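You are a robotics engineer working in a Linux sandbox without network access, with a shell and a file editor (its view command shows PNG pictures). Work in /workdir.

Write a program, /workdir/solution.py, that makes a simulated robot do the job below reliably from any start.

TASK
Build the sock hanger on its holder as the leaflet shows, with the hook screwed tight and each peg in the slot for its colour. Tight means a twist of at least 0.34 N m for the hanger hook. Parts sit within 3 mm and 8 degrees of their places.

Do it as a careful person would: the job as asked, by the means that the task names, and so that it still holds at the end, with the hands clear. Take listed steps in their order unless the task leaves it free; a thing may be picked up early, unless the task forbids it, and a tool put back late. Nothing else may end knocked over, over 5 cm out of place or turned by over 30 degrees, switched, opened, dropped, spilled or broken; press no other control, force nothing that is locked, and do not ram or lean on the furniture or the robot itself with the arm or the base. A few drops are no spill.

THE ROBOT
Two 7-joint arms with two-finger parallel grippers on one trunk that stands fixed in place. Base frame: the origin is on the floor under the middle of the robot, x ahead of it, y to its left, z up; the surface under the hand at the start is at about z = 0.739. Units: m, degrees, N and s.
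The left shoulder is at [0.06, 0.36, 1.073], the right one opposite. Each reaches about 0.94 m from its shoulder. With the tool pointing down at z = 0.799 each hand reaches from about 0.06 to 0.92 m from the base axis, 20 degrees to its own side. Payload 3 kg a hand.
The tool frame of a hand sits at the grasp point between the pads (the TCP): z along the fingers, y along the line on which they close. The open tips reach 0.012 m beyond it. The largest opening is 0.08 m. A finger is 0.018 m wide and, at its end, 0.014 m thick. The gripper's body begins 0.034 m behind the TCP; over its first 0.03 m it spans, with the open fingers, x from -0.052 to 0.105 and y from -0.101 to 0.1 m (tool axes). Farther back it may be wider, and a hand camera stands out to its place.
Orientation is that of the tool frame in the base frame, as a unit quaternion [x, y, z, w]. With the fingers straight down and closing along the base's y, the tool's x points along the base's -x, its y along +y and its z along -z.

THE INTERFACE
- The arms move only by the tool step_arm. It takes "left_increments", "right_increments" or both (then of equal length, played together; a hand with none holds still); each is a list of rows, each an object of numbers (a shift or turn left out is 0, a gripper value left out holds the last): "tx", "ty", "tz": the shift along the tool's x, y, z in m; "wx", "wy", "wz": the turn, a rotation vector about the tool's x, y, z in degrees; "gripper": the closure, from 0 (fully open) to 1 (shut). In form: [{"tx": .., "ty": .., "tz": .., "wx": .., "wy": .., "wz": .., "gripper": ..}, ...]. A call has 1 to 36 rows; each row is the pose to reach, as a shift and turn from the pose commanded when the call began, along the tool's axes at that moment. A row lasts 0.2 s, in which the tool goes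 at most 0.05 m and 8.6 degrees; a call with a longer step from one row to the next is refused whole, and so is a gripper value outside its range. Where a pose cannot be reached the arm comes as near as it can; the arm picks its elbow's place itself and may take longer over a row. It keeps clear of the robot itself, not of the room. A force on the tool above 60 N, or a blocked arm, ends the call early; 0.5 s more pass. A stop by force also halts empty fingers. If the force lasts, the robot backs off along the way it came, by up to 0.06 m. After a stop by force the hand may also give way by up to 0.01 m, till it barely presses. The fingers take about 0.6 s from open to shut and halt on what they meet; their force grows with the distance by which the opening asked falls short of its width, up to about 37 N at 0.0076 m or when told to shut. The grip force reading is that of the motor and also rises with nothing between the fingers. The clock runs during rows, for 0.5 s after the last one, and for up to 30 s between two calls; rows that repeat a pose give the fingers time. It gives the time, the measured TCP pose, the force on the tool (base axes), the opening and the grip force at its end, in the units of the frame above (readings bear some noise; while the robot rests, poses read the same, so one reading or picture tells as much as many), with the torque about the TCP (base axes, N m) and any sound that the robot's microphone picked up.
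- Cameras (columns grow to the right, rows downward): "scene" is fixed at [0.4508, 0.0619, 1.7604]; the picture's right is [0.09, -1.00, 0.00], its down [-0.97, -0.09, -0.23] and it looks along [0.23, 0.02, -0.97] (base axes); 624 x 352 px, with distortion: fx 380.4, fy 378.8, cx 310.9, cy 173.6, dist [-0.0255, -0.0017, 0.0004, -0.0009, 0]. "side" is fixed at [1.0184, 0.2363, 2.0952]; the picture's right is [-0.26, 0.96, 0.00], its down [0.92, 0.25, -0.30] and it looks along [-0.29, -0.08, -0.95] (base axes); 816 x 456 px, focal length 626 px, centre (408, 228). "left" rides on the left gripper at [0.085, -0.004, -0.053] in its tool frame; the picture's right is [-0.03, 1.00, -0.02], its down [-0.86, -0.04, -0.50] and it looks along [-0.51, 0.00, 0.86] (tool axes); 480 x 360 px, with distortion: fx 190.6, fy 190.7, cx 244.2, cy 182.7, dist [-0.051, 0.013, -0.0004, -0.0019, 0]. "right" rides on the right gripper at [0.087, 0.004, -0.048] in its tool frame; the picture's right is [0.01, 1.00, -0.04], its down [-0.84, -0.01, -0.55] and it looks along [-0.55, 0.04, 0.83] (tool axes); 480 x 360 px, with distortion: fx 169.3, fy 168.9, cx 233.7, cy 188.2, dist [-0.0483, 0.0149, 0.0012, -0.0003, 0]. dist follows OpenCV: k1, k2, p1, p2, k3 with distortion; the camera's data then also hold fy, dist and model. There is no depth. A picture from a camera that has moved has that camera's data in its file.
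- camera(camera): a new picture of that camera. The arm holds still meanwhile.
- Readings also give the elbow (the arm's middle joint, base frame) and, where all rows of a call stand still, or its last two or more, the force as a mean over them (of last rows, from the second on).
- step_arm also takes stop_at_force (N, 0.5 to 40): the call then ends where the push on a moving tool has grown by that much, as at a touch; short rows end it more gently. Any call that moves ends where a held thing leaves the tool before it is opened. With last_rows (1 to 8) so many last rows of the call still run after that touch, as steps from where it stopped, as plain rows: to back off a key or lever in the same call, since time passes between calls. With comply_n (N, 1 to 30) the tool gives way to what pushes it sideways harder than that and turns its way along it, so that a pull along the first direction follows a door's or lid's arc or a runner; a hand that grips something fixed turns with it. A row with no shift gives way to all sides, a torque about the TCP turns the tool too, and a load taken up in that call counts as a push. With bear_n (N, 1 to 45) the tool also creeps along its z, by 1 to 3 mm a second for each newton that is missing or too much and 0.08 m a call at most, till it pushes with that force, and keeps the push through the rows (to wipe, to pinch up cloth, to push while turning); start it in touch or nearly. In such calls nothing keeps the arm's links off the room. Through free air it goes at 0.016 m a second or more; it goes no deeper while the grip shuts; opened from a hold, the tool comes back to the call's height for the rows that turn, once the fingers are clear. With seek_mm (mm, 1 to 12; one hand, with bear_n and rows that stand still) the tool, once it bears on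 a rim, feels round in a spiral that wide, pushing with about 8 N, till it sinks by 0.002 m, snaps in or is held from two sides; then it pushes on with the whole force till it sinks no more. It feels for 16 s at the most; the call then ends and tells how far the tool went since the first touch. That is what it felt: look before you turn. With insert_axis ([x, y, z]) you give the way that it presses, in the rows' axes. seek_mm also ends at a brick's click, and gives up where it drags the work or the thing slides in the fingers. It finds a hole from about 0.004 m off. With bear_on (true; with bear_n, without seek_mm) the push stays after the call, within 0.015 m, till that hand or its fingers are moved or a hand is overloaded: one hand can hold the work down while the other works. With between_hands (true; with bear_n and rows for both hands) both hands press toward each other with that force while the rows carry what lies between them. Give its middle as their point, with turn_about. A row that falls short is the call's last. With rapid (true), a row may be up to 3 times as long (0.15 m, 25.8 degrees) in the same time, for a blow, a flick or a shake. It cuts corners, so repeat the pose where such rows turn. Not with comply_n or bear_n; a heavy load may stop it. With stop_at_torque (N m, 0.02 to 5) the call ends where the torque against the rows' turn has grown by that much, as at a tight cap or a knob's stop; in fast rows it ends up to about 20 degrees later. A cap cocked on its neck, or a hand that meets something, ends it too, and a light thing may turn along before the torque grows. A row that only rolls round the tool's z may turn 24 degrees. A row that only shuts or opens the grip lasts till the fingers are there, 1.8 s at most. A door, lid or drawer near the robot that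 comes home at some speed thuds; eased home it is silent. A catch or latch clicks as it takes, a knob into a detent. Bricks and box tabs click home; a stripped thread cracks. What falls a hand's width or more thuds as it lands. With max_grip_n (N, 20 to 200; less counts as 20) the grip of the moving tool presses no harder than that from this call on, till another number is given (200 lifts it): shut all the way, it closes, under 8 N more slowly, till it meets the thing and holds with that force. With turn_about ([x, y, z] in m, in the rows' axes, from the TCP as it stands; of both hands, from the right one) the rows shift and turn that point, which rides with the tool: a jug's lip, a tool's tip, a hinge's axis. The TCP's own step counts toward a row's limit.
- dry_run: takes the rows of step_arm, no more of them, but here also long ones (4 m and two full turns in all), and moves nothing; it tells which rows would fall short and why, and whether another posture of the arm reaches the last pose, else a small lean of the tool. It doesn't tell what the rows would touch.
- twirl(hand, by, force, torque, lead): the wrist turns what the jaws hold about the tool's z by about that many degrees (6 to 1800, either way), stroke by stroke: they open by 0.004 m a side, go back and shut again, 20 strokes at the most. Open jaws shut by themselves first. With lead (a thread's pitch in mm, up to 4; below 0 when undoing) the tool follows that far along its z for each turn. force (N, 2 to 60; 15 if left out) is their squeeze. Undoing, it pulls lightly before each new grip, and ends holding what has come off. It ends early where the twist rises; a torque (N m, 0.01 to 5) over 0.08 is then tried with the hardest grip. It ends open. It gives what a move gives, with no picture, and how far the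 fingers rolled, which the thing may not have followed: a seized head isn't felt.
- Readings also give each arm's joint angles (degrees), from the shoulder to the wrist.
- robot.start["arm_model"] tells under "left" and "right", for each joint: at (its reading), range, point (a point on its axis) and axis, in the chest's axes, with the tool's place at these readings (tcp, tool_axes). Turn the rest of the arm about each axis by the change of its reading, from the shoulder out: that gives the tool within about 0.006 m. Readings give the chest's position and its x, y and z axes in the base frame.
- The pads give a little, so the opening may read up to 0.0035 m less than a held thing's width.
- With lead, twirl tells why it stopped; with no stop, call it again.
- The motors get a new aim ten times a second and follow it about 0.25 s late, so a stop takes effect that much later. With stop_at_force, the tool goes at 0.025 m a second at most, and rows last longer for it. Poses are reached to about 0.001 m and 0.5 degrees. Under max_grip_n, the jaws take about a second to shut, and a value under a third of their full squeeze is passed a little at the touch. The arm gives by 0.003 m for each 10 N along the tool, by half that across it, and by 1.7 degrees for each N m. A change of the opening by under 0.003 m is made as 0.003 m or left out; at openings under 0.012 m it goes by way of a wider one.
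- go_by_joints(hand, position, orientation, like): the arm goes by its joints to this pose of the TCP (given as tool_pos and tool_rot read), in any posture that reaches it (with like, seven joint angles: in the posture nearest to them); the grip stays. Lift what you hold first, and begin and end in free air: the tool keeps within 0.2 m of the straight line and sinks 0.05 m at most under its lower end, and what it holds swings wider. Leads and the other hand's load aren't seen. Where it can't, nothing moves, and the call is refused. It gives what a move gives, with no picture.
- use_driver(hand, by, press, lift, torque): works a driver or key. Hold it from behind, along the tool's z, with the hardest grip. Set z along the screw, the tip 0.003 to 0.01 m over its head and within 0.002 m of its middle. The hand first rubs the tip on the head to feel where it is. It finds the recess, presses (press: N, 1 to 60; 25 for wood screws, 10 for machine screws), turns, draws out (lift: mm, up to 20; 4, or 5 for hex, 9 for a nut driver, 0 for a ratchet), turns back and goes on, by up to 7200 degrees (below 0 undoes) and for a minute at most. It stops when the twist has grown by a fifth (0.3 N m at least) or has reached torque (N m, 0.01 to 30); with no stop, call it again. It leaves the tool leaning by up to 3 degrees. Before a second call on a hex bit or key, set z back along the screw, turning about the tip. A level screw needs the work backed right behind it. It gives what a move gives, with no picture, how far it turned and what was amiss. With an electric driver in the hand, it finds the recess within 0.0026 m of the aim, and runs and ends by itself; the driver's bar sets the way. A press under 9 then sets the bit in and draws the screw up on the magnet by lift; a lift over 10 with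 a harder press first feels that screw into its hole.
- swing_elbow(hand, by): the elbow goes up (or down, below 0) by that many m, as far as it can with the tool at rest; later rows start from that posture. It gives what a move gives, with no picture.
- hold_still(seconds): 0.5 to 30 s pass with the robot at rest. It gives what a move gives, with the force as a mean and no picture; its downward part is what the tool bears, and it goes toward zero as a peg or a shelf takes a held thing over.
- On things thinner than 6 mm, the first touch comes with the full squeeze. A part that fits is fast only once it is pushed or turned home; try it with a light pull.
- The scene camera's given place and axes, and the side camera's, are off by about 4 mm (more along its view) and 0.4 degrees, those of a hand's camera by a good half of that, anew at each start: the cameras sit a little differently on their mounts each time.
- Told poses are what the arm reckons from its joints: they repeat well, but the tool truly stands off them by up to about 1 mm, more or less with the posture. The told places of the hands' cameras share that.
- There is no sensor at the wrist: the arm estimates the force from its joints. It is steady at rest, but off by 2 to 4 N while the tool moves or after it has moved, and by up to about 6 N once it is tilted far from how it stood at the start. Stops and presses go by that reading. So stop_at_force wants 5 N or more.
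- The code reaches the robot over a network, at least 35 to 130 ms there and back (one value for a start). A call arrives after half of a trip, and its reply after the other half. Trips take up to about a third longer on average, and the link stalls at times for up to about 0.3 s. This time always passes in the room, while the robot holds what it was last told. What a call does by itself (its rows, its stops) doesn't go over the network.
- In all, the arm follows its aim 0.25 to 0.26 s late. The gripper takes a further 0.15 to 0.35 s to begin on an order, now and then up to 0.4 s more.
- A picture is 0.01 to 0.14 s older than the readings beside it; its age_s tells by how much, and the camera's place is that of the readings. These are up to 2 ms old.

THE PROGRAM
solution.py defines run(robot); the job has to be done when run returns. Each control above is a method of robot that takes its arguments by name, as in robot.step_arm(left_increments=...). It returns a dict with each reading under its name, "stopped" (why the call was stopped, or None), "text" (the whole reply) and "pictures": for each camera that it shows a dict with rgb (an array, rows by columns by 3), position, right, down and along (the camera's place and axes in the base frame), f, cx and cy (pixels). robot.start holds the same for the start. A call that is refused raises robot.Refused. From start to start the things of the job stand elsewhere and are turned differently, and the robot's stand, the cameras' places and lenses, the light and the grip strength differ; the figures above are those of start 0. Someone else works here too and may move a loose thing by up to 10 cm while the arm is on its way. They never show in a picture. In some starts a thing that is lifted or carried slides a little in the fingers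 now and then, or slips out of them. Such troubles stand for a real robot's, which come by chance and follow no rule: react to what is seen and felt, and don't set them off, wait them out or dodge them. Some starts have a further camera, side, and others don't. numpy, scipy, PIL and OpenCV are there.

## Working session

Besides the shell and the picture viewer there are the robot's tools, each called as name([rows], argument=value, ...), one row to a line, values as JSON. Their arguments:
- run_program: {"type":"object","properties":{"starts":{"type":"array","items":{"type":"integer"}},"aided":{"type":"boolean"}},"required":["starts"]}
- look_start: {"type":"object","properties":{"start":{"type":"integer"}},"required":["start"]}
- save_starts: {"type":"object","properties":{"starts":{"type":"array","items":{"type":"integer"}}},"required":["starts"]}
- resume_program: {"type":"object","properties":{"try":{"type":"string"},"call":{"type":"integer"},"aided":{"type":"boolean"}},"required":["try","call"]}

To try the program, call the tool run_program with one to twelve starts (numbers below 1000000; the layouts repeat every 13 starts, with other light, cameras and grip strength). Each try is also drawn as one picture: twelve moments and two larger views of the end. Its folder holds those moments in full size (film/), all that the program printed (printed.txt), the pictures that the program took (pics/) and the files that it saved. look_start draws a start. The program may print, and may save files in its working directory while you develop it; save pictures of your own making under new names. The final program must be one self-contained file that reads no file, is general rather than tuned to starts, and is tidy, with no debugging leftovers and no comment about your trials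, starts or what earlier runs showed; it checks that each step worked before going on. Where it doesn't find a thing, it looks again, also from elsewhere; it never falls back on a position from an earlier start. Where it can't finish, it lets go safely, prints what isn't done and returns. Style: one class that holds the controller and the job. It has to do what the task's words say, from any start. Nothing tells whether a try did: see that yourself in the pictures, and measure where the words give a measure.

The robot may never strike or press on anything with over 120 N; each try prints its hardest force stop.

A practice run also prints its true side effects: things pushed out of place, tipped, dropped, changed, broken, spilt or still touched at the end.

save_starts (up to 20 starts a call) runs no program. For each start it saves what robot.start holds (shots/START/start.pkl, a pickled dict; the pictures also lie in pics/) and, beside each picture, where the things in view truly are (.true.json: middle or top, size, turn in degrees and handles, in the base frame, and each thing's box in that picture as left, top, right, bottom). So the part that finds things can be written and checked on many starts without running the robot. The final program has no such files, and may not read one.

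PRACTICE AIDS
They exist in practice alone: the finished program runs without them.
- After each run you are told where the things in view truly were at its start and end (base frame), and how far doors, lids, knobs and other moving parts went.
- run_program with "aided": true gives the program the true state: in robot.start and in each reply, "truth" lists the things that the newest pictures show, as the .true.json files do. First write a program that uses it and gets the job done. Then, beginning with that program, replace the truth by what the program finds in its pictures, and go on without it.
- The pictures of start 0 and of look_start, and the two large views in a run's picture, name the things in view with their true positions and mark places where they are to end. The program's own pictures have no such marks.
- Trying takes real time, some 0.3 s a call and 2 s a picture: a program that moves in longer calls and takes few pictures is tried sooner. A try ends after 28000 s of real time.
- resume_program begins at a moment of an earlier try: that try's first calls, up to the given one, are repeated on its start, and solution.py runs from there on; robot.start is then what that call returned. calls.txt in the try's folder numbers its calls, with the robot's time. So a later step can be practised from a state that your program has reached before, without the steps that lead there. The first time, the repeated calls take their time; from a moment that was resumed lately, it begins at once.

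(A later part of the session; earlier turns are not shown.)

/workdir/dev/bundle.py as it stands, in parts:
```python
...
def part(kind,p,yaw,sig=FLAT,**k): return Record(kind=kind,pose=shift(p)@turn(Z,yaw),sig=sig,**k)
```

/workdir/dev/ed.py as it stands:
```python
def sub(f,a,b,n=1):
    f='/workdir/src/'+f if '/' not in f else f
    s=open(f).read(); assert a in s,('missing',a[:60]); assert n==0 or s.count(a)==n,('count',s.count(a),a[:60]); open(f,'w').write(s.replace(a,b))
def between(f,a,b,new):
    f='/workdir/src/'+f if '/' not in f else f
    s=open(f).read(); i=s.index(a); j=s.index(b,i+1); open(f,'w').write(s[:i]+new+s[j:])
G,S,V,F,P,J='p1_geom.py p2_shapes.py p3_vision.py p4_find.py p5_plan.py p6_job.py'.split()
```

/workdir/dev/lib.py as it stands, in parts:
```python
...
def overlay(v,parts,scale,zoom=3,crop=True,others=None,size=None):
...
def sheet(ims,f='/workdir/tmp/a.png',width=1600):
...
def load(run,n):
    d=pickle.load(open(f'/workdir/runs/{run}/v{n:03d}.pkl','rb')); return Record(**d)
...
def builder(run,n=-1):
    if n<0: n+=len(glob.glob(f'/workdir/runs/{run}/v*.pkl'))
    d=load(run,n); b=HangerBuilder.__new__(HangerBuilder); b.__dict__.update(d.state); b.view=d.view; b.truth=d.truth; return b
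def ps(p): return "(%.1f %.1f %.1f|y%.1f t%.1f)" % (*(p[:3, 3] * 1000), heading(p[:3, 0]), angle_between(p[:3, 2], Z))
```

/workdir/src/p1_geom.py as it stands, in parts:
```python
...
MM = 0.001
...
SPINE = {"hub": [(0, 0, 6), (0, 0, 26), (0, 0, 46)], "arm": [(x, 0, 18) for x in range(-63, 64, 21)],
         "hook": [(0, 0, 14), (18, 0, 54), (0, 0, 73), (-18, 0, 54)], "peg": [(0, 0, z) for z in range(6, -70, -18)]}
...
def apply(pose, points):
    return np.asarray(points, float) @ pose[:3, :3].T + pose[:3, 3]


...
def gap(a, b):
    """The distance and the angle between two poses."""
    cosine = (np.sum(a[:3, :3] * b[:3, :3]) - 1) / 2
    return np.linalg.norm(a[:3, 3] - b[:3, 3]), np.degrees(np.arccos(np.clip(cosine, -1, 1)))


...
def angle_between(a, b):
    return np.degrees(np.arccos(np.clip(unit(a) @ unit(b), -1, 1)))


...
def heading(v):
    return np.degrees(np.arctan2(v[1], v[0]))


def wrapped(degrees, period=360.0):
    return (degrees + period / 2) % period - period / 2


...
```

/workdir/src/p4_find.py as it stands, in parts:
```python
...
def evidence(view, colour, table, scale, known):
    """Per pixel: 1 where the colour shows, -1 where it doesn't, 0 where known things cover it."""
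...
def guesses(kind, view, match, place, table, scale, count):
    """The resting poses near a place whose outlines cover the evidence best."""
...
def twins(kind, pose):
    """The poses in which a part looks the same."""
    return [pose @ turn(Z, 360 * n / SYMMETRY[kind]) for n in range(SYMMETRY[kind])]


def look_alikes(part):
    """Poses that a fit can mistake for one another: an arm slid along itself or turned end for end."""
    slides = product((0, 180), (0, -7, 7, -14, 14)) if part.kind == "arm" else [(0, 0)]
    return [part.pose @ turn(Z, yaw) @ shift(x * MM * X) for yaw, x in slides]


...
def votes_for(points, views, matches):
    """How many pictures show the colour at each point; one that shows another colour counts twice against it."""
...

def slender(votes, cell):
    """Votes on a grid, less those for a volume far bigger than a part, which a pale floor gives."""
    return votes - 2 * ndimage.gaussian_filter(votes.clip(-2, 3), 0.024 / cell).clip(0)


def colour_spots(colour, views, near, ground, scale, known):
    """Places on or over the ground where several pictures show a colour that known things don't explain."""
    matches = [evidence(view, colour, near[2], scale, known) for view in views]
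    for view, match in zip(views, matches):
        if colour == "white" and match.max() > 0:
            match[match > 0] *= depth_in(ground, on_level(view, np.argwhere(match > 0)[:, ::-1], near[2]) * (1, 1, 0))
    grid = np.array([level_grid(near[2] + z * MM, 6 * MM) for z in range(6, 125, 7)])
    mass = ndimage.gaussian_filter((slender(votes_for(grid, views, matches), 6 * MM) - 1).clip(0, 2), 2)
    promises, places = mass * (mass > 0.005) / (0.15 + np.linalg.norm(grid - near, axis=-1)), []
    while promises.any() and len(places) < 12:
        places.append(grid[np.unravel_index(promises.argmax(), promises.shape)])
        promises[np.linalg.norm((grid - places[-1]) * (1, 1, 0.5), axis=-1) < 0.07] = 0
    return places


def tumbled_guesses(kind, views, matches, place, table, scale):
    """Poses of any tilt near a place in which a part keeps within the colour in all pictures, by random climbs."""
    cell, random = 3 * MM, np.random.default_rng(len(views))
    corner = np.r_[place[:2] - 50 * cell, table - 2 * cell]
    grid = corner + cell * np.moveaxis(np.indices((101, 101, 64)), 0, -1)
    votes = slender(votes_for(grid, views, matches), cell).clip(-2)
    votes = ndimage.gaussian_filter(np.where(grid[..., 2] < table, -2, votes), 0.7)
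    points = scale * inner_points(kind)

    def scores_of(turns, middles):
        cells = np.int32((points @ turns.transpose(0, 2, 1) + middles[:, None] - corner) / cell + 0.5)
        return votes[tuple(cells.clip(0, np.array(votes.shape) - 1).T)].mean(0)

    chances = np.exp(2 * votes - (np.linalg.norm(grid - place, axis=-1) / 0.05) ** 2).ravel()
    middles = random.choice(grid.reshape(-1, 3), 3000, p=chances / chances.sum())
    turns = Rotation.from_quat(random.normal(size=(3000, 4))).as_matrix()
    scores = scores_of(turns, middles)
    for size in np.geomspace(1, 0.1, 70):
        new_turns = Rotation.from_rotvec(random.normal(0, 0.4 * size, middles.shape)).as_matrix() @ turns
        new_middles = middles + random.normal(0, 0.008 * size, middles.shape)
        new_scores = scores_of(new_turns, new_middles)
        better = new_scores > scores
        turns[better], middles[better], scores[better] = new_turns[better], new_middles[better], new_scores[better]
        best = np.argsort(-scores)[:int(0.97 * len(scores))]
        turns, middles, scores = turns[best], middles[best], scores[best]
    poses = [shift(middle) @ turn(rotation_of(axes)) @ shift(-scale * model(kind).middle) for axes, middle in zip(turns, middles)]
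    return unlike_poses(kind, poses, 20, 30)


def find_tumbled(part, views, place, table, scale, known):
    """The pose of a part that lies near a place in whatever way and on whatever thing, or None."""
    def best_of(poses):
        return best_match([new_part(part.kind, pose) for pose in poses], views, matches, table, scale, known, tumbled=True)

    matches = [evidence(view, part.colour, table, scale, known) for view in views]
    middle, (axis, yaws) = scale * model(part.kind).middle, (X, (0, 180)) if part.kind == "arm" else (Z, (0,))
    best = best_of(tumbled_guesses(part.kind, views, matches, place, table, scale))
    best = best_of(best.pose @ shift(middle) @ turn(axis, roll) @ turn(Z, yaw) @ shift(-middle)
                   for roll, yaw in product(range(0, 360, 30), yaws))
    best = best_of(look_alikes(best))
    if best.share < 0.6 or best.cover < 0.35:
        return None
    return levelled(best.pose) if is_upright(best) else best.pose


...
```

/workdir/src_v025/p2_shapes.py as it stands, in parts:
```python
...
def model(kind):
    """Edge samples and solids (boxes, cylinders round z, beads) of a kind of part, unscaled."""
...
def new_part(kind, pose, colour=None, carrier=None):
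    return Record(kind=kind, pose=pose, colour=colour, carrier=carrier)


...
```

```bash
cd /workdir/dev && df -h /workdir | tail -1; cat > rs.py <<'EOF'
"""rs.py RUNPREFIX... : replays the first round of each logged search with and without slender()"""
from lib import *
import lib,re
new=lib.slender
for run in sorted(sum([glob.glob('/workdir/runs/%s*'%p) for p in sys.argv[1:]],[])):
    run=run.split('/')[-1]; t=open(f'/workdir/runs/{run}/log.txt').read().split('\n')
    for n,l in enumerate(t):
        m=re.match(r'\s*search (\w+)/(\w+)\((\S+) (\S+) ',l)
        if not m: continue
        pics=[];places=[];res=None
        for k in t[n+1:]:
            k=k.strip()
            if k.startswith('=search') or k.startswith('take_note'): res=k[:60]; break
            if k.startswith('PIC'): pics.append(int(k.split()[1]))
            mm=re.match(r'look_at \[(.*?)\] 0.16 -110',k)
            if mm: places.append((np.float64(mm[1].split()),len(pics)))
        if not places: continue
        try: b=builder(run,pics[2])
        except Exception as e: print(run,e); continue
        V=[load(run,i).view for i in pics]; near=np.r_[float(m[3])/1000,float(m[4])/1000,b.table]
        out=[]
        for f in (lambda v,c:v,new):
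            lib.slender=f
            sp=colour_spots(m[2],V[:2],near,cv2.dilate(b.ground,np.ones((61,61))),b.scale,b.parts)
            place,i=places[-1]
            rank=[j for j,s in enumerate(sp) if np.linalg.norm(s-place)<.05][:1]
            p=find_tumbled(new_part(m[1],None,m[2]),V[i:i+3],place,b.table,b.scale,b.parts)
            out.append((rank,len(sp),p))
        (r0,n0,p0),(r1,n1,p1)=out
        same=(p0 is None)==(p1 is None) and (p0 is None or min(gap(p0,x)[0]*1000+gap(p0,x)[1] for x in twins(m[1],p1))<5)
        print(run,n+1,m[1],len(places),r0,n0,r1,n1,'same' if same else (p0 is not None and ps(p0),p1 is not None and ps(p1)),'NONE' if p1 is None else '',flush=True)
EOF
(OMP_NUM_THREADS=1 timeout 560 python3 rs.py 026 025 024 > /tmp/a.txt 2>&1 &  OMP_NUM_THREADS=1 timeout 560 python3 rs.py 023 020 > /tmp/b.txt 2>&1; wait); cat /tmp/a.txt /tmp/b.txt
```

```text
/dev/vda        252G   11G   71G  14% /
024_start10 127 arm 1 [0] 4 [0] 4 same 
024_start10 224 arm 1 [0] 3 [0] 3 same 
024_start10 304 arm 1 [0] 3 [0] 3 same 
024_start12 120 hub 1 [0] 1 [0] 1 ('(768.9 -144.3 735.9|y96.1 t0.0)', False) NONE
024_start12 199 hub 1 [0] 1 [0] 1 same 
024_start15 132 hub 1 [0] 1 [0] 1 same 
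024_start15 533 hook 1 [0] 1 [0] 1 same 
024_start17 1509 peg 1 [0] 3 [0] 3 same 
024_start17 1784 peg 1 [0] 2 [0] 2 same 
024_start17 1952 peg 1 [0] 1 [0] 1 same 
024_start20 147 hook 1 [0] 2 [0] 2 same 
024_start20 586 hook 1 [0] 1 [0] 1 same 
024_start22 130 arm 1 [0] 4 [0] 4 same 
024_start22 208 arm 1 [0] 2 [0] 2 same 
024_start24 492 hook 1 [0] 1 [0] 1 same 
024_start24 1198 peg 1 [0] 1 [0] 1 same 
024_start8 448 hook 1 [0] 1 [0] 1 same 
025_start24 278 arm 2 [1] 6 [1] 6 (False, '(588.8 47.2 739.2|y-89.8 t0.0)') 
025_start25 128 hub 1 [0] 1 [0] 1 same 
025_start27 347 hook 1 [0] 2 [0] 2 same 
025_start27 535 hook 1 [0] 1 [0] 1 same 
025_start29 451 hook 1 [0] 2 [0] 2 same 
025_start30 156 hub 1 [0] 1 [0] 1 same 
025_start34 237 arm 2 [1] 4 [1] 4 same 
025_start34 550 hook 1 [0] 1 [0] 1 same 
026_start17 1382 peg 1 [0] 4 [0] 4 same 
026_start22 130 arm 1 [0] 4 [0] 4 same 
026_start22 208 arm 1 [0] 2 [0] 2 same 
026_start24 122 arm 9 [] 4 [] 4 same NONE
026_start24 620 arm 1 [0] 4 [0] 4 same 
026_start25 128 hub 1 [0] 1 [0] 1 same 
026_start29 448 hook 1 [0] 2 [0] 2 same 
026_start34 348 arm 1 [0] 2 [0] 2 (False, '(573.3 311.1 771.1|y-33.8 t178.7)') 
026_start34 617 hook 1 [0] 1 [0] 1 same 
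020_start1 321 hook 1 [0] 2 [0] 2 same 
020_start1 388 arm 1 [0] 4 [0] 4 same 
020_start1 476 arm 1 [0] 3 [0] 3 same 
020_start10 122 arm 1 [0] 5 [0] 5 same 
020_start10 190 arm 1 [0] 3 [0] 3 same 
020_start10 260 arm 1 [0] 3 [0] 3 same 
020_start10 334 arm 1 [0] 4 [0] 4 ('(714.2 418.0 745.8|y-104.7 t0.0)', False) NONE
020_start10 407 arm 1 [0] 7 [0] 7 same 
020_start10 475 hub 1 [0] 1 [0] 1 same 
020_start10 690 arm 2 [1] 8 [1] 8 same 
020_start10 870 arm 1 [0] 9 [0] 10 ('(806.0 34.6 745.4|y172.0 t5.8)', '(805.9 33.0 745.3|y172.0 t0.0)') 
020_start10 945 arm 1 [0] 6 [0] 6 same 
020_start10 1163 hook 1 [0] 1 [0] 1 same 
020_start10 1238 hook 1 [0] 2 [0] 2 same 
020_start10 1755 peg 1 [0] 1 [0] 1 same 
020_start2 123 hub 1 [0] 3 [0] 3 same 
020_start3 119 hub 1 [0] 1 [0] 1 same 
020_start3 331 arm 2 [1] 3 [1] 3 same 
020_start3 515 hook 1 [0] 1 [0] 1 same 
020_start3 847 peg 1 [0] 1 [0] 1 same NONE
020_start3 1168 peg 1 [0] 1 [0] 1 same 
020_start5 122 hub 1 [0] 1 [0] 1 ('(624.1 165.3 746.0|y47.3 t0.0)', False) NONE
020_start5 241 arm 1 [0] 2 [0] 2 same 
020_start5 291 arm 1 [0] 3 [0] 3 ('(793.8 69.7 751.2|y-33.4 t43.0)', '(806.1 90.0 776.6|y-33.3 t136.9)') 
020_start5 364 arm 1 [0] 3 [0] 3 same 
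020_start5 435 arm 1 [0] 3 [0] 3 ('(747.6 177.0 756.0|y-40.0 t89.6)', '(770.0 203.7 756.1|y-40.0 t90.2)') 
020_start5 513 arm 1 [0] 8 [0] 8 same 
020_start5 745 arm 1 [] 0 [] 0 (False, '(982.6 304.1 789.0|y-172.9 t96.5)') 
020_start5 820 arm 1 [0] 7 [0] 7 same 
020_start5 951 arm 1 [0] 9 [0] 9 same 
020_start5 1001 arm 1 [0] 6 [0] 6 same 
020_start7 123 hook 1 [] 0 [] 0 same 
020_start7 217 hub 1 [0] 1 [0] 1 same 
020_start7 403 arm 1 [0] 4 [0] 4 same 
020_start7 492 arm 8 [] 2 [] 2 same NONE
020_start7 708 arm 1 [0] 6 [0] 6 same 
020_start7 756 arm 1 [0] 6 [0] 6 same 
020_start7 822 arm 1 [0] 6 [0] 6 same 
020_start7 938 arm 1 [0] 3 [0] 3 ('(867.1 481.3 732.6|y-28.2 t0.0)', False) NONE
020_start7 1022 arm 2 [] 1 [] 1 (False, '(959.2 5.9 787.4|y-0.7 t58.8)') 
020_start8 123 hub 1 [0] 1 [0] 1 ('(654.5 253.5 749.5|y-6.1 t0.0)', False) NONE
020_start8 382 arm 1 [0] 3 [0] 3 ('(571.6 395.0 754.2|y-34.8 t0.0)', False) NONE
020_start8 680 peg 1 [0] 1 [0] 1 same NONE
020_start8 843 peg 2 [0] 1 [0] 1 same 
020_start8 979 peg 1 [0] 2 [0] 2 same 
020_start8 1202 peg 1 [0] 1 [0] 1 same 
020_start8 1288 peg 1 [0] 1 [0] 1 same 
020_start9 125 arm 2 [1] 3 [1] 3 same 
020_start9 215 arm 1 [0] 3 [0] 3 same 
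020_start9 384 arm 2 [1] 2 [1] 2 same 
020_start9 623 hook 1 [0] 2 [0] 2 same 
020_start9 708 hook 1 [0] 1 [0] 1 same 
020_start9 1348 peg 1 [0] 1 [0] 1 same 
020_start9 1620 peg 1 [0] 1 [0] 1 same 
023_start12 313 arm 1 [0] 4 [0] 4 same 
023_start14 337 hook 1 [0] 2 [0] 2 same 
023_start15 132 hub 1 [0] 1 [0] 1 same 
023_start15 492 hook 1 [0] 1 [0] 1 same 
023_start16 122 hub 1 [0] 1 [0] 1 same 
023_start16 513 hook 1 [0] 2 [0] 2 same 
023_start17 1356 peg 1 [0] 1 [0] 1 same 
023_start17 1500 peg 1 [0] 3 [0] 3 same 
023_start17 1647 peg 1 [0] 1 [0] 1 same 
023_start17 1971 peg 1 [0] 2 [0] 2 same 
023_start18 421 hook 1 [0] 1 [0] 1 same 
023_start20 143 hook 1 [0] 2 [0] 2 same 
023_start20 219 hook 1 [0] 2 [0] 2 same 
023_start20 795 peg 1 [0] 1 [0] 1 same NONE
023_start22 138 arm 1 [0] 3 [0] 3 same 
```

```bash
cd /workdir/dev && cat > bm.py <<'EOF'
"""bm.py PART NPARTS [kinds] : benchmark of find_tumbled on logged searches (variant code in /tmp/var.py)"""
from lib import *
import lib,re
def cases():
  for run in sorted(sum([glob.glob('/workdir/runs/%s*'%p) for p in ('020','023','024','025','026')],[])):
    run=run.split('/')[-1]; t=open(f'/workdir/runs/{run}/log.txt').read().split('\n')
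    for n,l in enumerate(t):
        m=re.match(r'\s*search (\w+)/(\w+)\((\S+) (\S+) ',l)
        if not m: continue
        pics=[];places=[]
        for k in t[n+1:]:
            k=k.strip()
            if k.startswith('=search') or k.startswith('take_note'): break
            if k.startswith('PIC'): pics.append(int(k.split()[1]))
            mm=re.match(r'look_at \[(.*?)\] 0.16 -110',k)
            if mm: places.append((np.float64(mm[1].split()),len(pics)))
        for place,i in places:
            b=builder(run,pics[i+1])
            T=[x for x in b.truth or [] if m[1] in x['name'] and np.linalg.norm(x['centre']-place)<.075 and all(np.linalg.norm(centre(p.kind,p.pose,b.scale)-x['centre'])>.012 for p in b.parts if p.kind==m[1])]
            if len(T)==1: yield run,n+1,m[1],m[2],pics[i:i+3],place,T[0]
def centre(kind,pose,scale):
    c=scale*model(kind).corners; return apply(pose,(c.min(0)+c.max(0))/2)
if not os.path.exists('/tmp/cases.pkl'): pickle.dump(list(cases()),open('/tmp/cases.pkl','wb'))
C=pickle.load(open('/tmp/cases.pkl','rb'))
if __name__=='__main__':
    if os.path.exists('/tmp/var.py'): exec(open('/tmp/var.py').read(),vars(lib))
    C=[c for c in C if len(sys.argv)<4 or c[2] in sys.argv[3]][int(sys.argv[1])::int(sys.argv[2])]; good=0; t0=time.time()
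    for run,n,kind,colour,pics,place,T in C:
        b=builder(run,pics[1]); V=[load(run,i).view for i in pics]
        p=lib.find_tumbled(new_part(kind,None,colour),V,place,b.table,b.scale,b.parts)
        if p is None: print(run,n,kind,pics[0],'NONE',T['tilt'],flush=True); continue
        d=1000*np.linalg.norm(centre(kind,p,b.scale)-T['centre']); a=abs(angle_between(p[:3,2],Z)-T['tilt'])
        y=abs(wrapped(heading(p[:3,0])-T['yaw'])) if kind=='arm' and abs(p[2,0])<.8 and 'yaw' in T else 0
        if d>(9 if kind=='hook' else 5) or a>8 or y>15: print(run,n,kind,pics[0],'WRONG %.1f %.0f %.0f'%(d,a,y),T['tilt'],flush=True)
        else: good+=1
    print(good,len(C),(time.time()-t0)/len(C))
EOF
echo 'slender=lambda v,c:v' > /tmp/var.py; OMP_NUM_THREADS=1 python3 -c "import bm; print(len(bm.C))"; cat > bm2 <<'EOF'
#!/bin/bash
cd /workdir/dev; export OMP_NUM_THREADS=1
timeout 560 python3 bm.py 0 2 $1 > /tmp/a.txt 2>&1 & timeout 560 python3 bm.py 1 2 $1 > /tmp/b.txt 2>&1; wait; cat /tmp/a.txt /tmp/b.txt | sort
EOF
chmod +x bm2; ./bm2
```

```text
85
020_start10 122 arm 17 WRONG 2.2 15 0 86
020_start2 123 hub 17 WRONG 6.4 12 0 132
020_start3 331 arm 32 NONE 0
020_start3 847 peg 61 NONE 0
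020_start7 492 arm 59 NONE 92
020_start8 382 arm 35 WRONG 7.0 0 0 0
020_start8 680 peg 52 NONE 0
020_start8 843 peg 72 WRONG 12.8 20 0 0
020_start9 1348 peg 100 WRONG 6.8 11 0 0
020_start9 384 arm 38 NONE 0
023_start20 795 peg 59 NONE 0
023_start23 217 arm 26 NONE 0
025_start24 278 arm 25 NONE 0
025_start24 278 arm 28 NONE 0
025_start34 237 arm 26 NONE 0
026_start24 122 arm 17 NONE 180
32 43 3.8393648724223293
37 42 3.9223234256108603
```

```bash
cd /workdir && cat > /tmp/e.py <<'EOF'
exec(open('/workdir/dev/ed.py').read())
between(F,"def slender(","def colour_spots(",'''def slender(votes, cell):
    """Votes on a grid, less those for a volume far thicker than an arm, which a pale floor gives."""
    return votes - 2 * ndimage.gaussian_filter(votes.clip(-2, 3), 0.024 / cell).clip(0)


''')
sub(F,"    mass = ndimage.gaussian_filter((slender(votes_for(grid, views, matches), 6 * MM) - 1).clip(0, 2), 2)",
'''    votes = votes_for(grid, views, matches)
    votes = slender(votes, 6 * MM) if colour == "white" else votes
    mass = ndimage.gaussian_filter((votes - 1).clip(0, 2), 2)''')
sub(F,"    votes = slender(votes_for(grid, views, matches), cell).clip(-2)\n    votes = ndimage.gaussian_filter(np.where(grid[..., 2] < table, -2, votes), 0.7)\n",
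'''    votes = votes_for(grid, views, matches)
    votes = slender(votes, cell) if kind == "arm" else votes
    votes = ndimage.gaussian_filter(np.where(grid[..., 2] < table, -2, votes.clip(-2)), 0.7)
''')
sub(F,'''    best = best_of(tumbled_guesses(part.kind, views, matches, place, table, scale))
''','''    resting = [pose for view, match in zip(views, matches) for pose in guesses(part.kind, view, match, place, table, scale, 3)]
    best = best_of(resting + tumbled_guesses(part.kind, views, matches, place, table, scale))
''')
EOF
python3 /tmp/e.py; rm /tmp/var.py; grep -n -A22 "^def rests" src/p2_shapes.py; dev/bm2
```

```text
170:def rests(kind):
171-    """The poses, unscaled, in which a part can lie on the plane z = 0 with its middle over the origin."""
172-    shape, poses = model(kind), []
173-    for azimuth in {"hub": (0,), "arm": (90, 270, 0, 180), "hook": range(0, 360, 30), "peg": (0, 90)}[kind]:
174-        plane = np.array([turn(Z, azimuth)[:3, 0], Z])
175-        profile = (shape.corners - shape.middle) @ plane.T
176-        hull = cv2.convexHull(np.float32(profile / MM).round(2))[:, 0] * MM
177-        for a, b in zip(hull, np.roll(hull, -1, 0)):
178-            along = unit(b - a)
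179-            foot = a - (a @ along) * along
180-            up = -unit(foot) @ plane
181-            stable = a @ along < -2 * MM and b @ along > 2 * MM and foot[0] > -0.1 * MM
182-            if stable and all(angle_between(up, pose[2, :3]) > 5 for pose in poses):
183-                axis = unit(np.cross(up, Z)) if abs(up[2]) < 0.9999 else X
184-                poses.append(shift(np.linalg.norm(foot) * Z) @ turn(axis, angle_between(up, Z))
185-                             @ shift(-shape.middle))
186-    return poses
187-
188-
189-@lru_cache(maxsize=None)
190-def inner_points(kind):
191-    """Points that fill a part evenly, unscaled and from its middle."""
192-    shape = model(kind)
020_start1 388 arm 35 WRONG 19.9 0 180 0
020_start10 122 arm 17 WRONG 2.2 15 0 86
020_start3 847 peg 61 NONE 0
020_start5 291 arm 32 WRONG 12.3 94 0 43
020_start5 435 arm 44 WRONG 13.7 0 0 90
020_start7 492 arm 59 NONE 92
020_start8 382 arm 35 NONE 0
020_start8 680 peg 52 NONE 0
020_start8 843 peg 72 WRONG 12.8 20 0 0
020_start9 384 arm 38 NONE 0
023_start20 795 peg 59 NONE 0
35 43 5.893408459286357
39 42 5.7072248458862305
```

```bash
cd /workdir/dev && cat > t1.py <<'EOF'
from bm import *
_bm=lib.best_match
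def bm_(c,*a,**k):
    c=list(c); r=_bm(c,*a,**k); global last; last=r
    print('   ',ps(r.pose),'%.2f %.2f %.0f'%(r.share,r.cover,r.merit),'d %.0f'%(1000*np.linalg.norm(centre(r.kind,r.pose,b.scale)-T['centre'])),'nearest %.0f'%min(1000*np.linalg.norm(centre(r.kind,p.pose,b.scale)-T['centre']) for p in c)); return r
lib.best_match=bm_
if os.path.exists('/tmp/var.py'): exec(open('/tmp/var.py').read(),vars(lib))
ims=[]
for run,n,kind,colour,pics,place,T in C:
    if '%s:%d'%(run,pics[0]) in sys.argv[1:]:
        b=builder(run,pics[1]); V=[load(run,i).view for i in pics]; print(run,pics,(1000*(place-T['centre'])).round(),T.get('yaw'),T['tilt'])
        p=lib.find_tumbled(new_part(kind,None,colour),V,place,b.table,b.scale,b.parts)
        ims+=[overlay(v,[last],b.scale,0.8,crop=False,others=b.parts) for v in V]
        ims.append(cv2.resize(np.repeat(np.uint8(127+127*evidence(V[1],colour,b.table,b.scale,b.parts))[::-1,::-1,None],3,2),None,fx=.8,fy=.8))
sheet(ims)
EOF
rm -f ../tmp/a.png; OMP_NUM_THREADS=1 python3 t1.py 020_start1:35 020_start5:32 020_start5:44 020_start8:35 020_start9:38
```

```text
020_start1 [35, 36, 37] [58. 12. -4.] 13.0 0
    (619.5 233.9 733.5|y-167.5 t0.9) 0.80 0.47 5620 d 20 nearest 2
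    (619.5 233.9 733.4|y-167.5 t0.9) 0.79 0.47 5576 d 20 nearest 18
    (619.5 233.9 733.4|y-167.5 t0.9) 0.79 0.47 5556 d 20 nearest 4
020_start5 [32, 33, 34] [-38.  28.  -7.] -33.0 43
    (806.2 90.0 776.4|y-33.4 t136.5) 0.70 0.64 4488 d 12 nearest 0
    (806.1 90.0 776.6|y-33.3 t136.9) 0.71 0.64 4550 d 12 nearest 3
    (806.1 90.0 776.6|y-33.3 t136.9) 0.71 0.64 4569 d 12 nearest 12
020_start5 [44, 45, 46] [-36.  33.  -4.] -40.0 90
    (769.9 203.7 756.3|y-40.0 t90.0) 0.70 0.44 2612 d 14 nearest 1
    (770.0 203.7 756.2|y-40.0 t90.2) 0.73 0.43 2790 d 14 nearest 4
    (770.0 203.7 756.1|y-40.0 t90.2) 0.73 0.43 2800 d 14 nearest 14
020_start8 [35, 36, 37] [-38.  27.  -5.] -35.0 0
    (574.3 394.3 754.0|y-34.8 t2.5) 0.60 0.65 3909 d 6 nearest 2
    (574.0 393.9 754.1|y-34.8 t1.0) 0.61 0.63 4069 d 6 nearest 5
    (585.8 385.1 754.3|y145.1 t0.5) 0.58 0.40 2373 d 15 nearest 5
020_start9 [38, 39, 40] [-34. -33.  -5.] 42.0 0
    (627.5 -129.9 750.9|y-138.1 t174.9) 0.50 0.24 437 d 30 nearest 16
    (627.1 -129.2 750.8|y-138.5 t173.2) 0.49 0.24 423 d 30 nearest 29
    (626.9 -128.8 750.6|y-139.0 t172.7) 0.50 0.27 481 d 30 nearest 16
```

View /workdir/tmp/a.png

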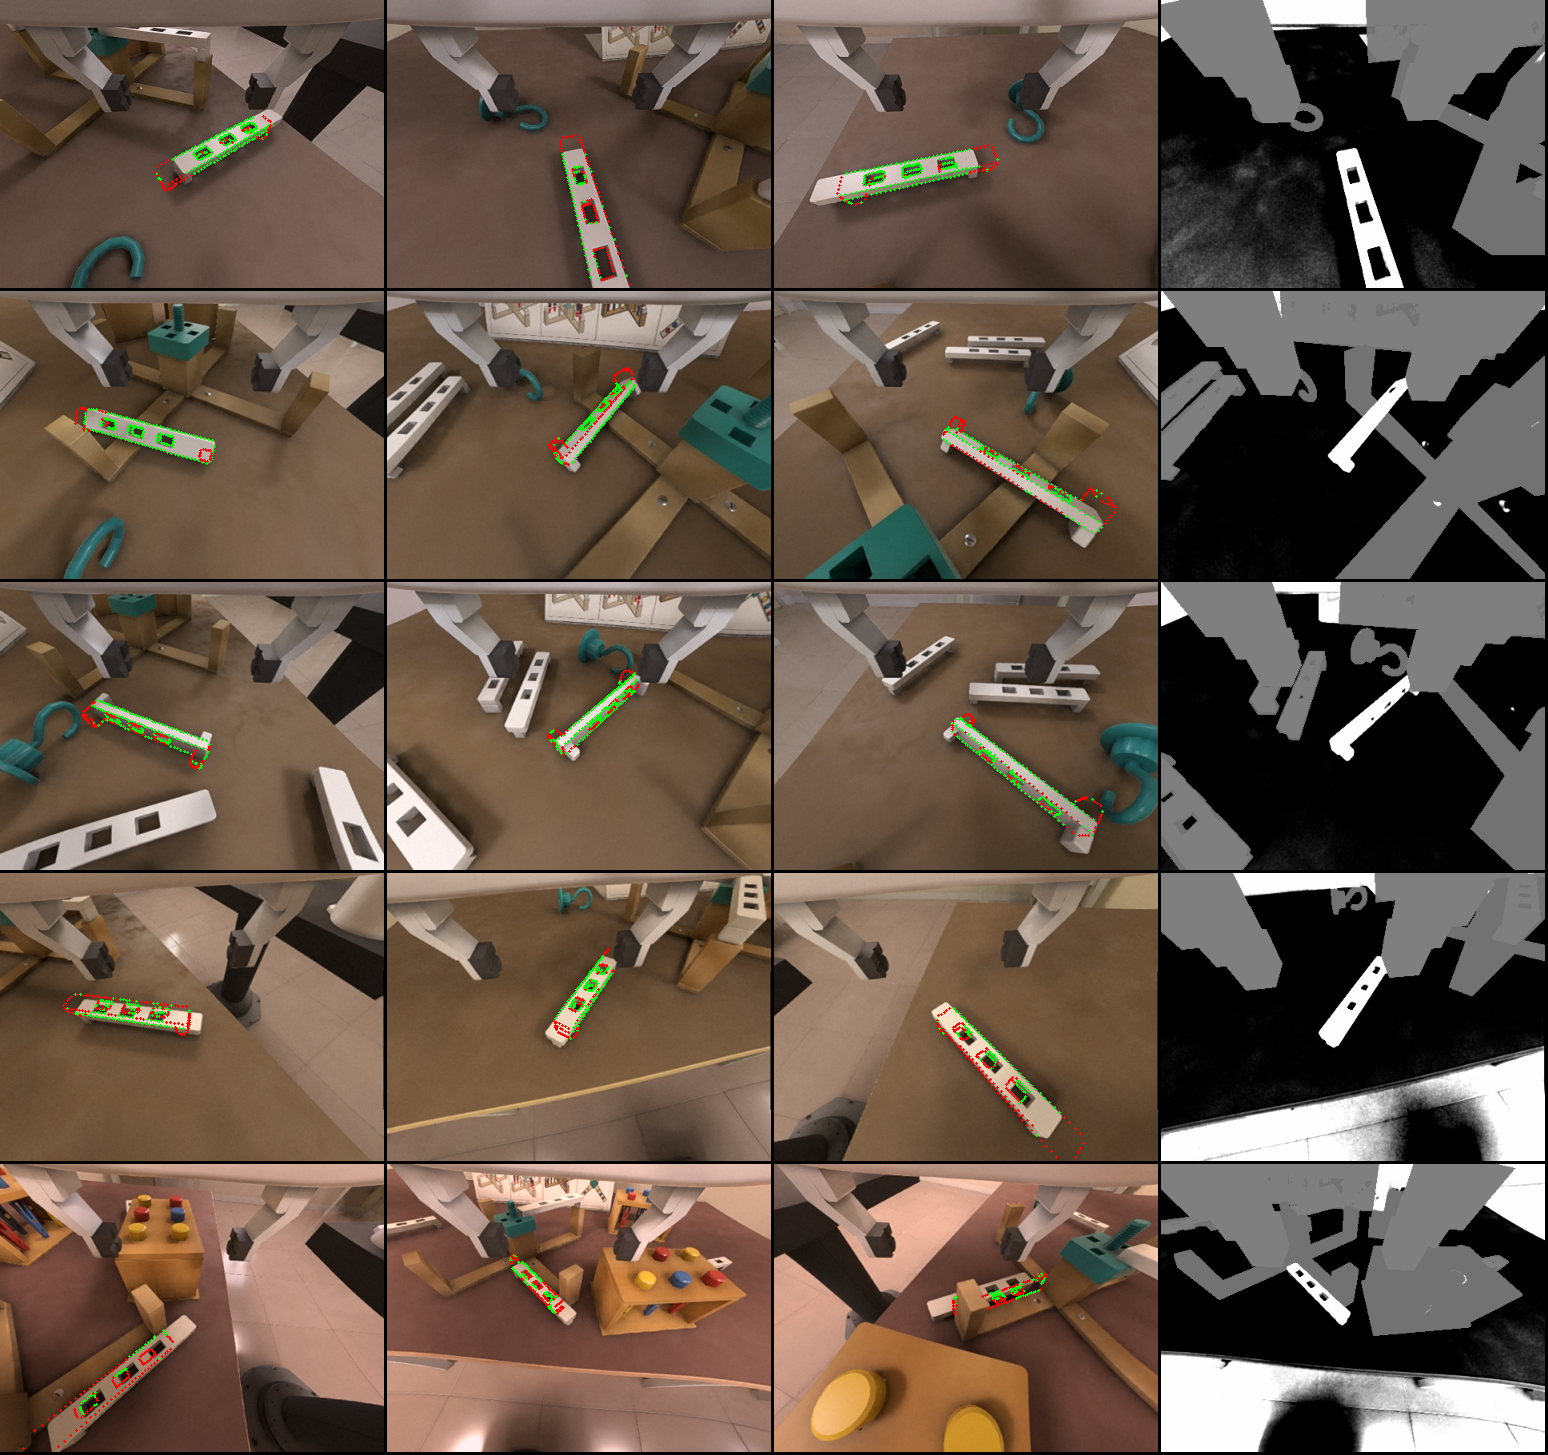

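```bash
cd /workdir && cat > /tmp/e.py <<'EOF'
exec(open('/workdir/dev/ed.py').read())
sub(F,"product((0, 180), (0, -7, 7, -14, 14))","product((0, 180), (0, -6, 6, -13, 13, -19, 19))")
sub(F,'''    middle, (axis, yaws) = scale * model(part.kind).middle, (X, (0, 180)) if part.kind == "arm" else (Z, (0,))
''','''    middle = scale * MM * np.mean(SPINE[part.kind], axis=0)
    axis, yaws = (X, (0, 180)) if part.kind == "arm" else (Z, (0,))
''')
EOF
python3 /tmp/e.py; dev/bm2 arm; cd dev; rm -f ../tmp/a.png; OMP_NUM_THREADS=1 python3 t1.py 020_start3:61 020_start8:52 020_start8:72 023_start20:59
```

```text
020_start10 122 arm 17 WRONG 2.2 15 0 86
020_start7 492 arm 59 NONE 92
020_start8 382 arm 35 NONE 0
020_start9 384 arm 38 NONE 0
25 28 7.394945102078574
26 27 7.273497502009074
020_start3 [61, 62, 63] [-1.  2. 42.] 74.0 0
    (637.2 -222.3 820.2|y23.3 t17.5) 0.52 0.71 233 d 14 nearest 6
    (638.7 -222.5 819.9|y16.9 t20.1) 0.56 0.70 259 d 17 nearest 15
    (639.1 -222.6 819.5|y13.2 t20.8) 0.53 0.70 239 d 18 nearest 18
020_start8 [52, 53, 54] [ 1. -6. 36.] 89.0 0
    (787.4 -55.9 819.6|y102.6 t4.0) 0.58 0.82 333 d 8 nearest 8
    (788.9 -56.2 820.9|y128.1 t12.8) 0.59 0.81 344 d 9 nearest 9
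    (789.3 -58.2 823.0|y119.7 t10.1) 0.59 0.85 407 d 6 nearest 6
020_start8 [72, 73, 74] [ 3.  2. 36.] 104.0 0
    (675.2 -35.9 827.6|y-161.7 t20.4) 0.52 0.81 257 d 13 nearest 9
    (675.1 -36.1 826.9|y-141.9 t20.3) 0.64 0.81 378 d 13 nearest 12
    (675.0 -36.0 827.0|y-155.7 t20.4) 0.62 0.81 361 d 13 nearest 13
023_start20 [59, 60, 61] [-2. -1. 37.] 105.0 0
    (640.0 -154.8 804.4|y18.6 t5.4) 0.63 0.82 383 d 9 nearest 5
    (640.3 -155.5 804.9|y22.9 t2.9) 0.59 0.83 347 d 7 nearest 7
    (640.3 -156.2 805.4|y28.1 t1.6) 0.59 0.84 447 d 6 nearest 6
```

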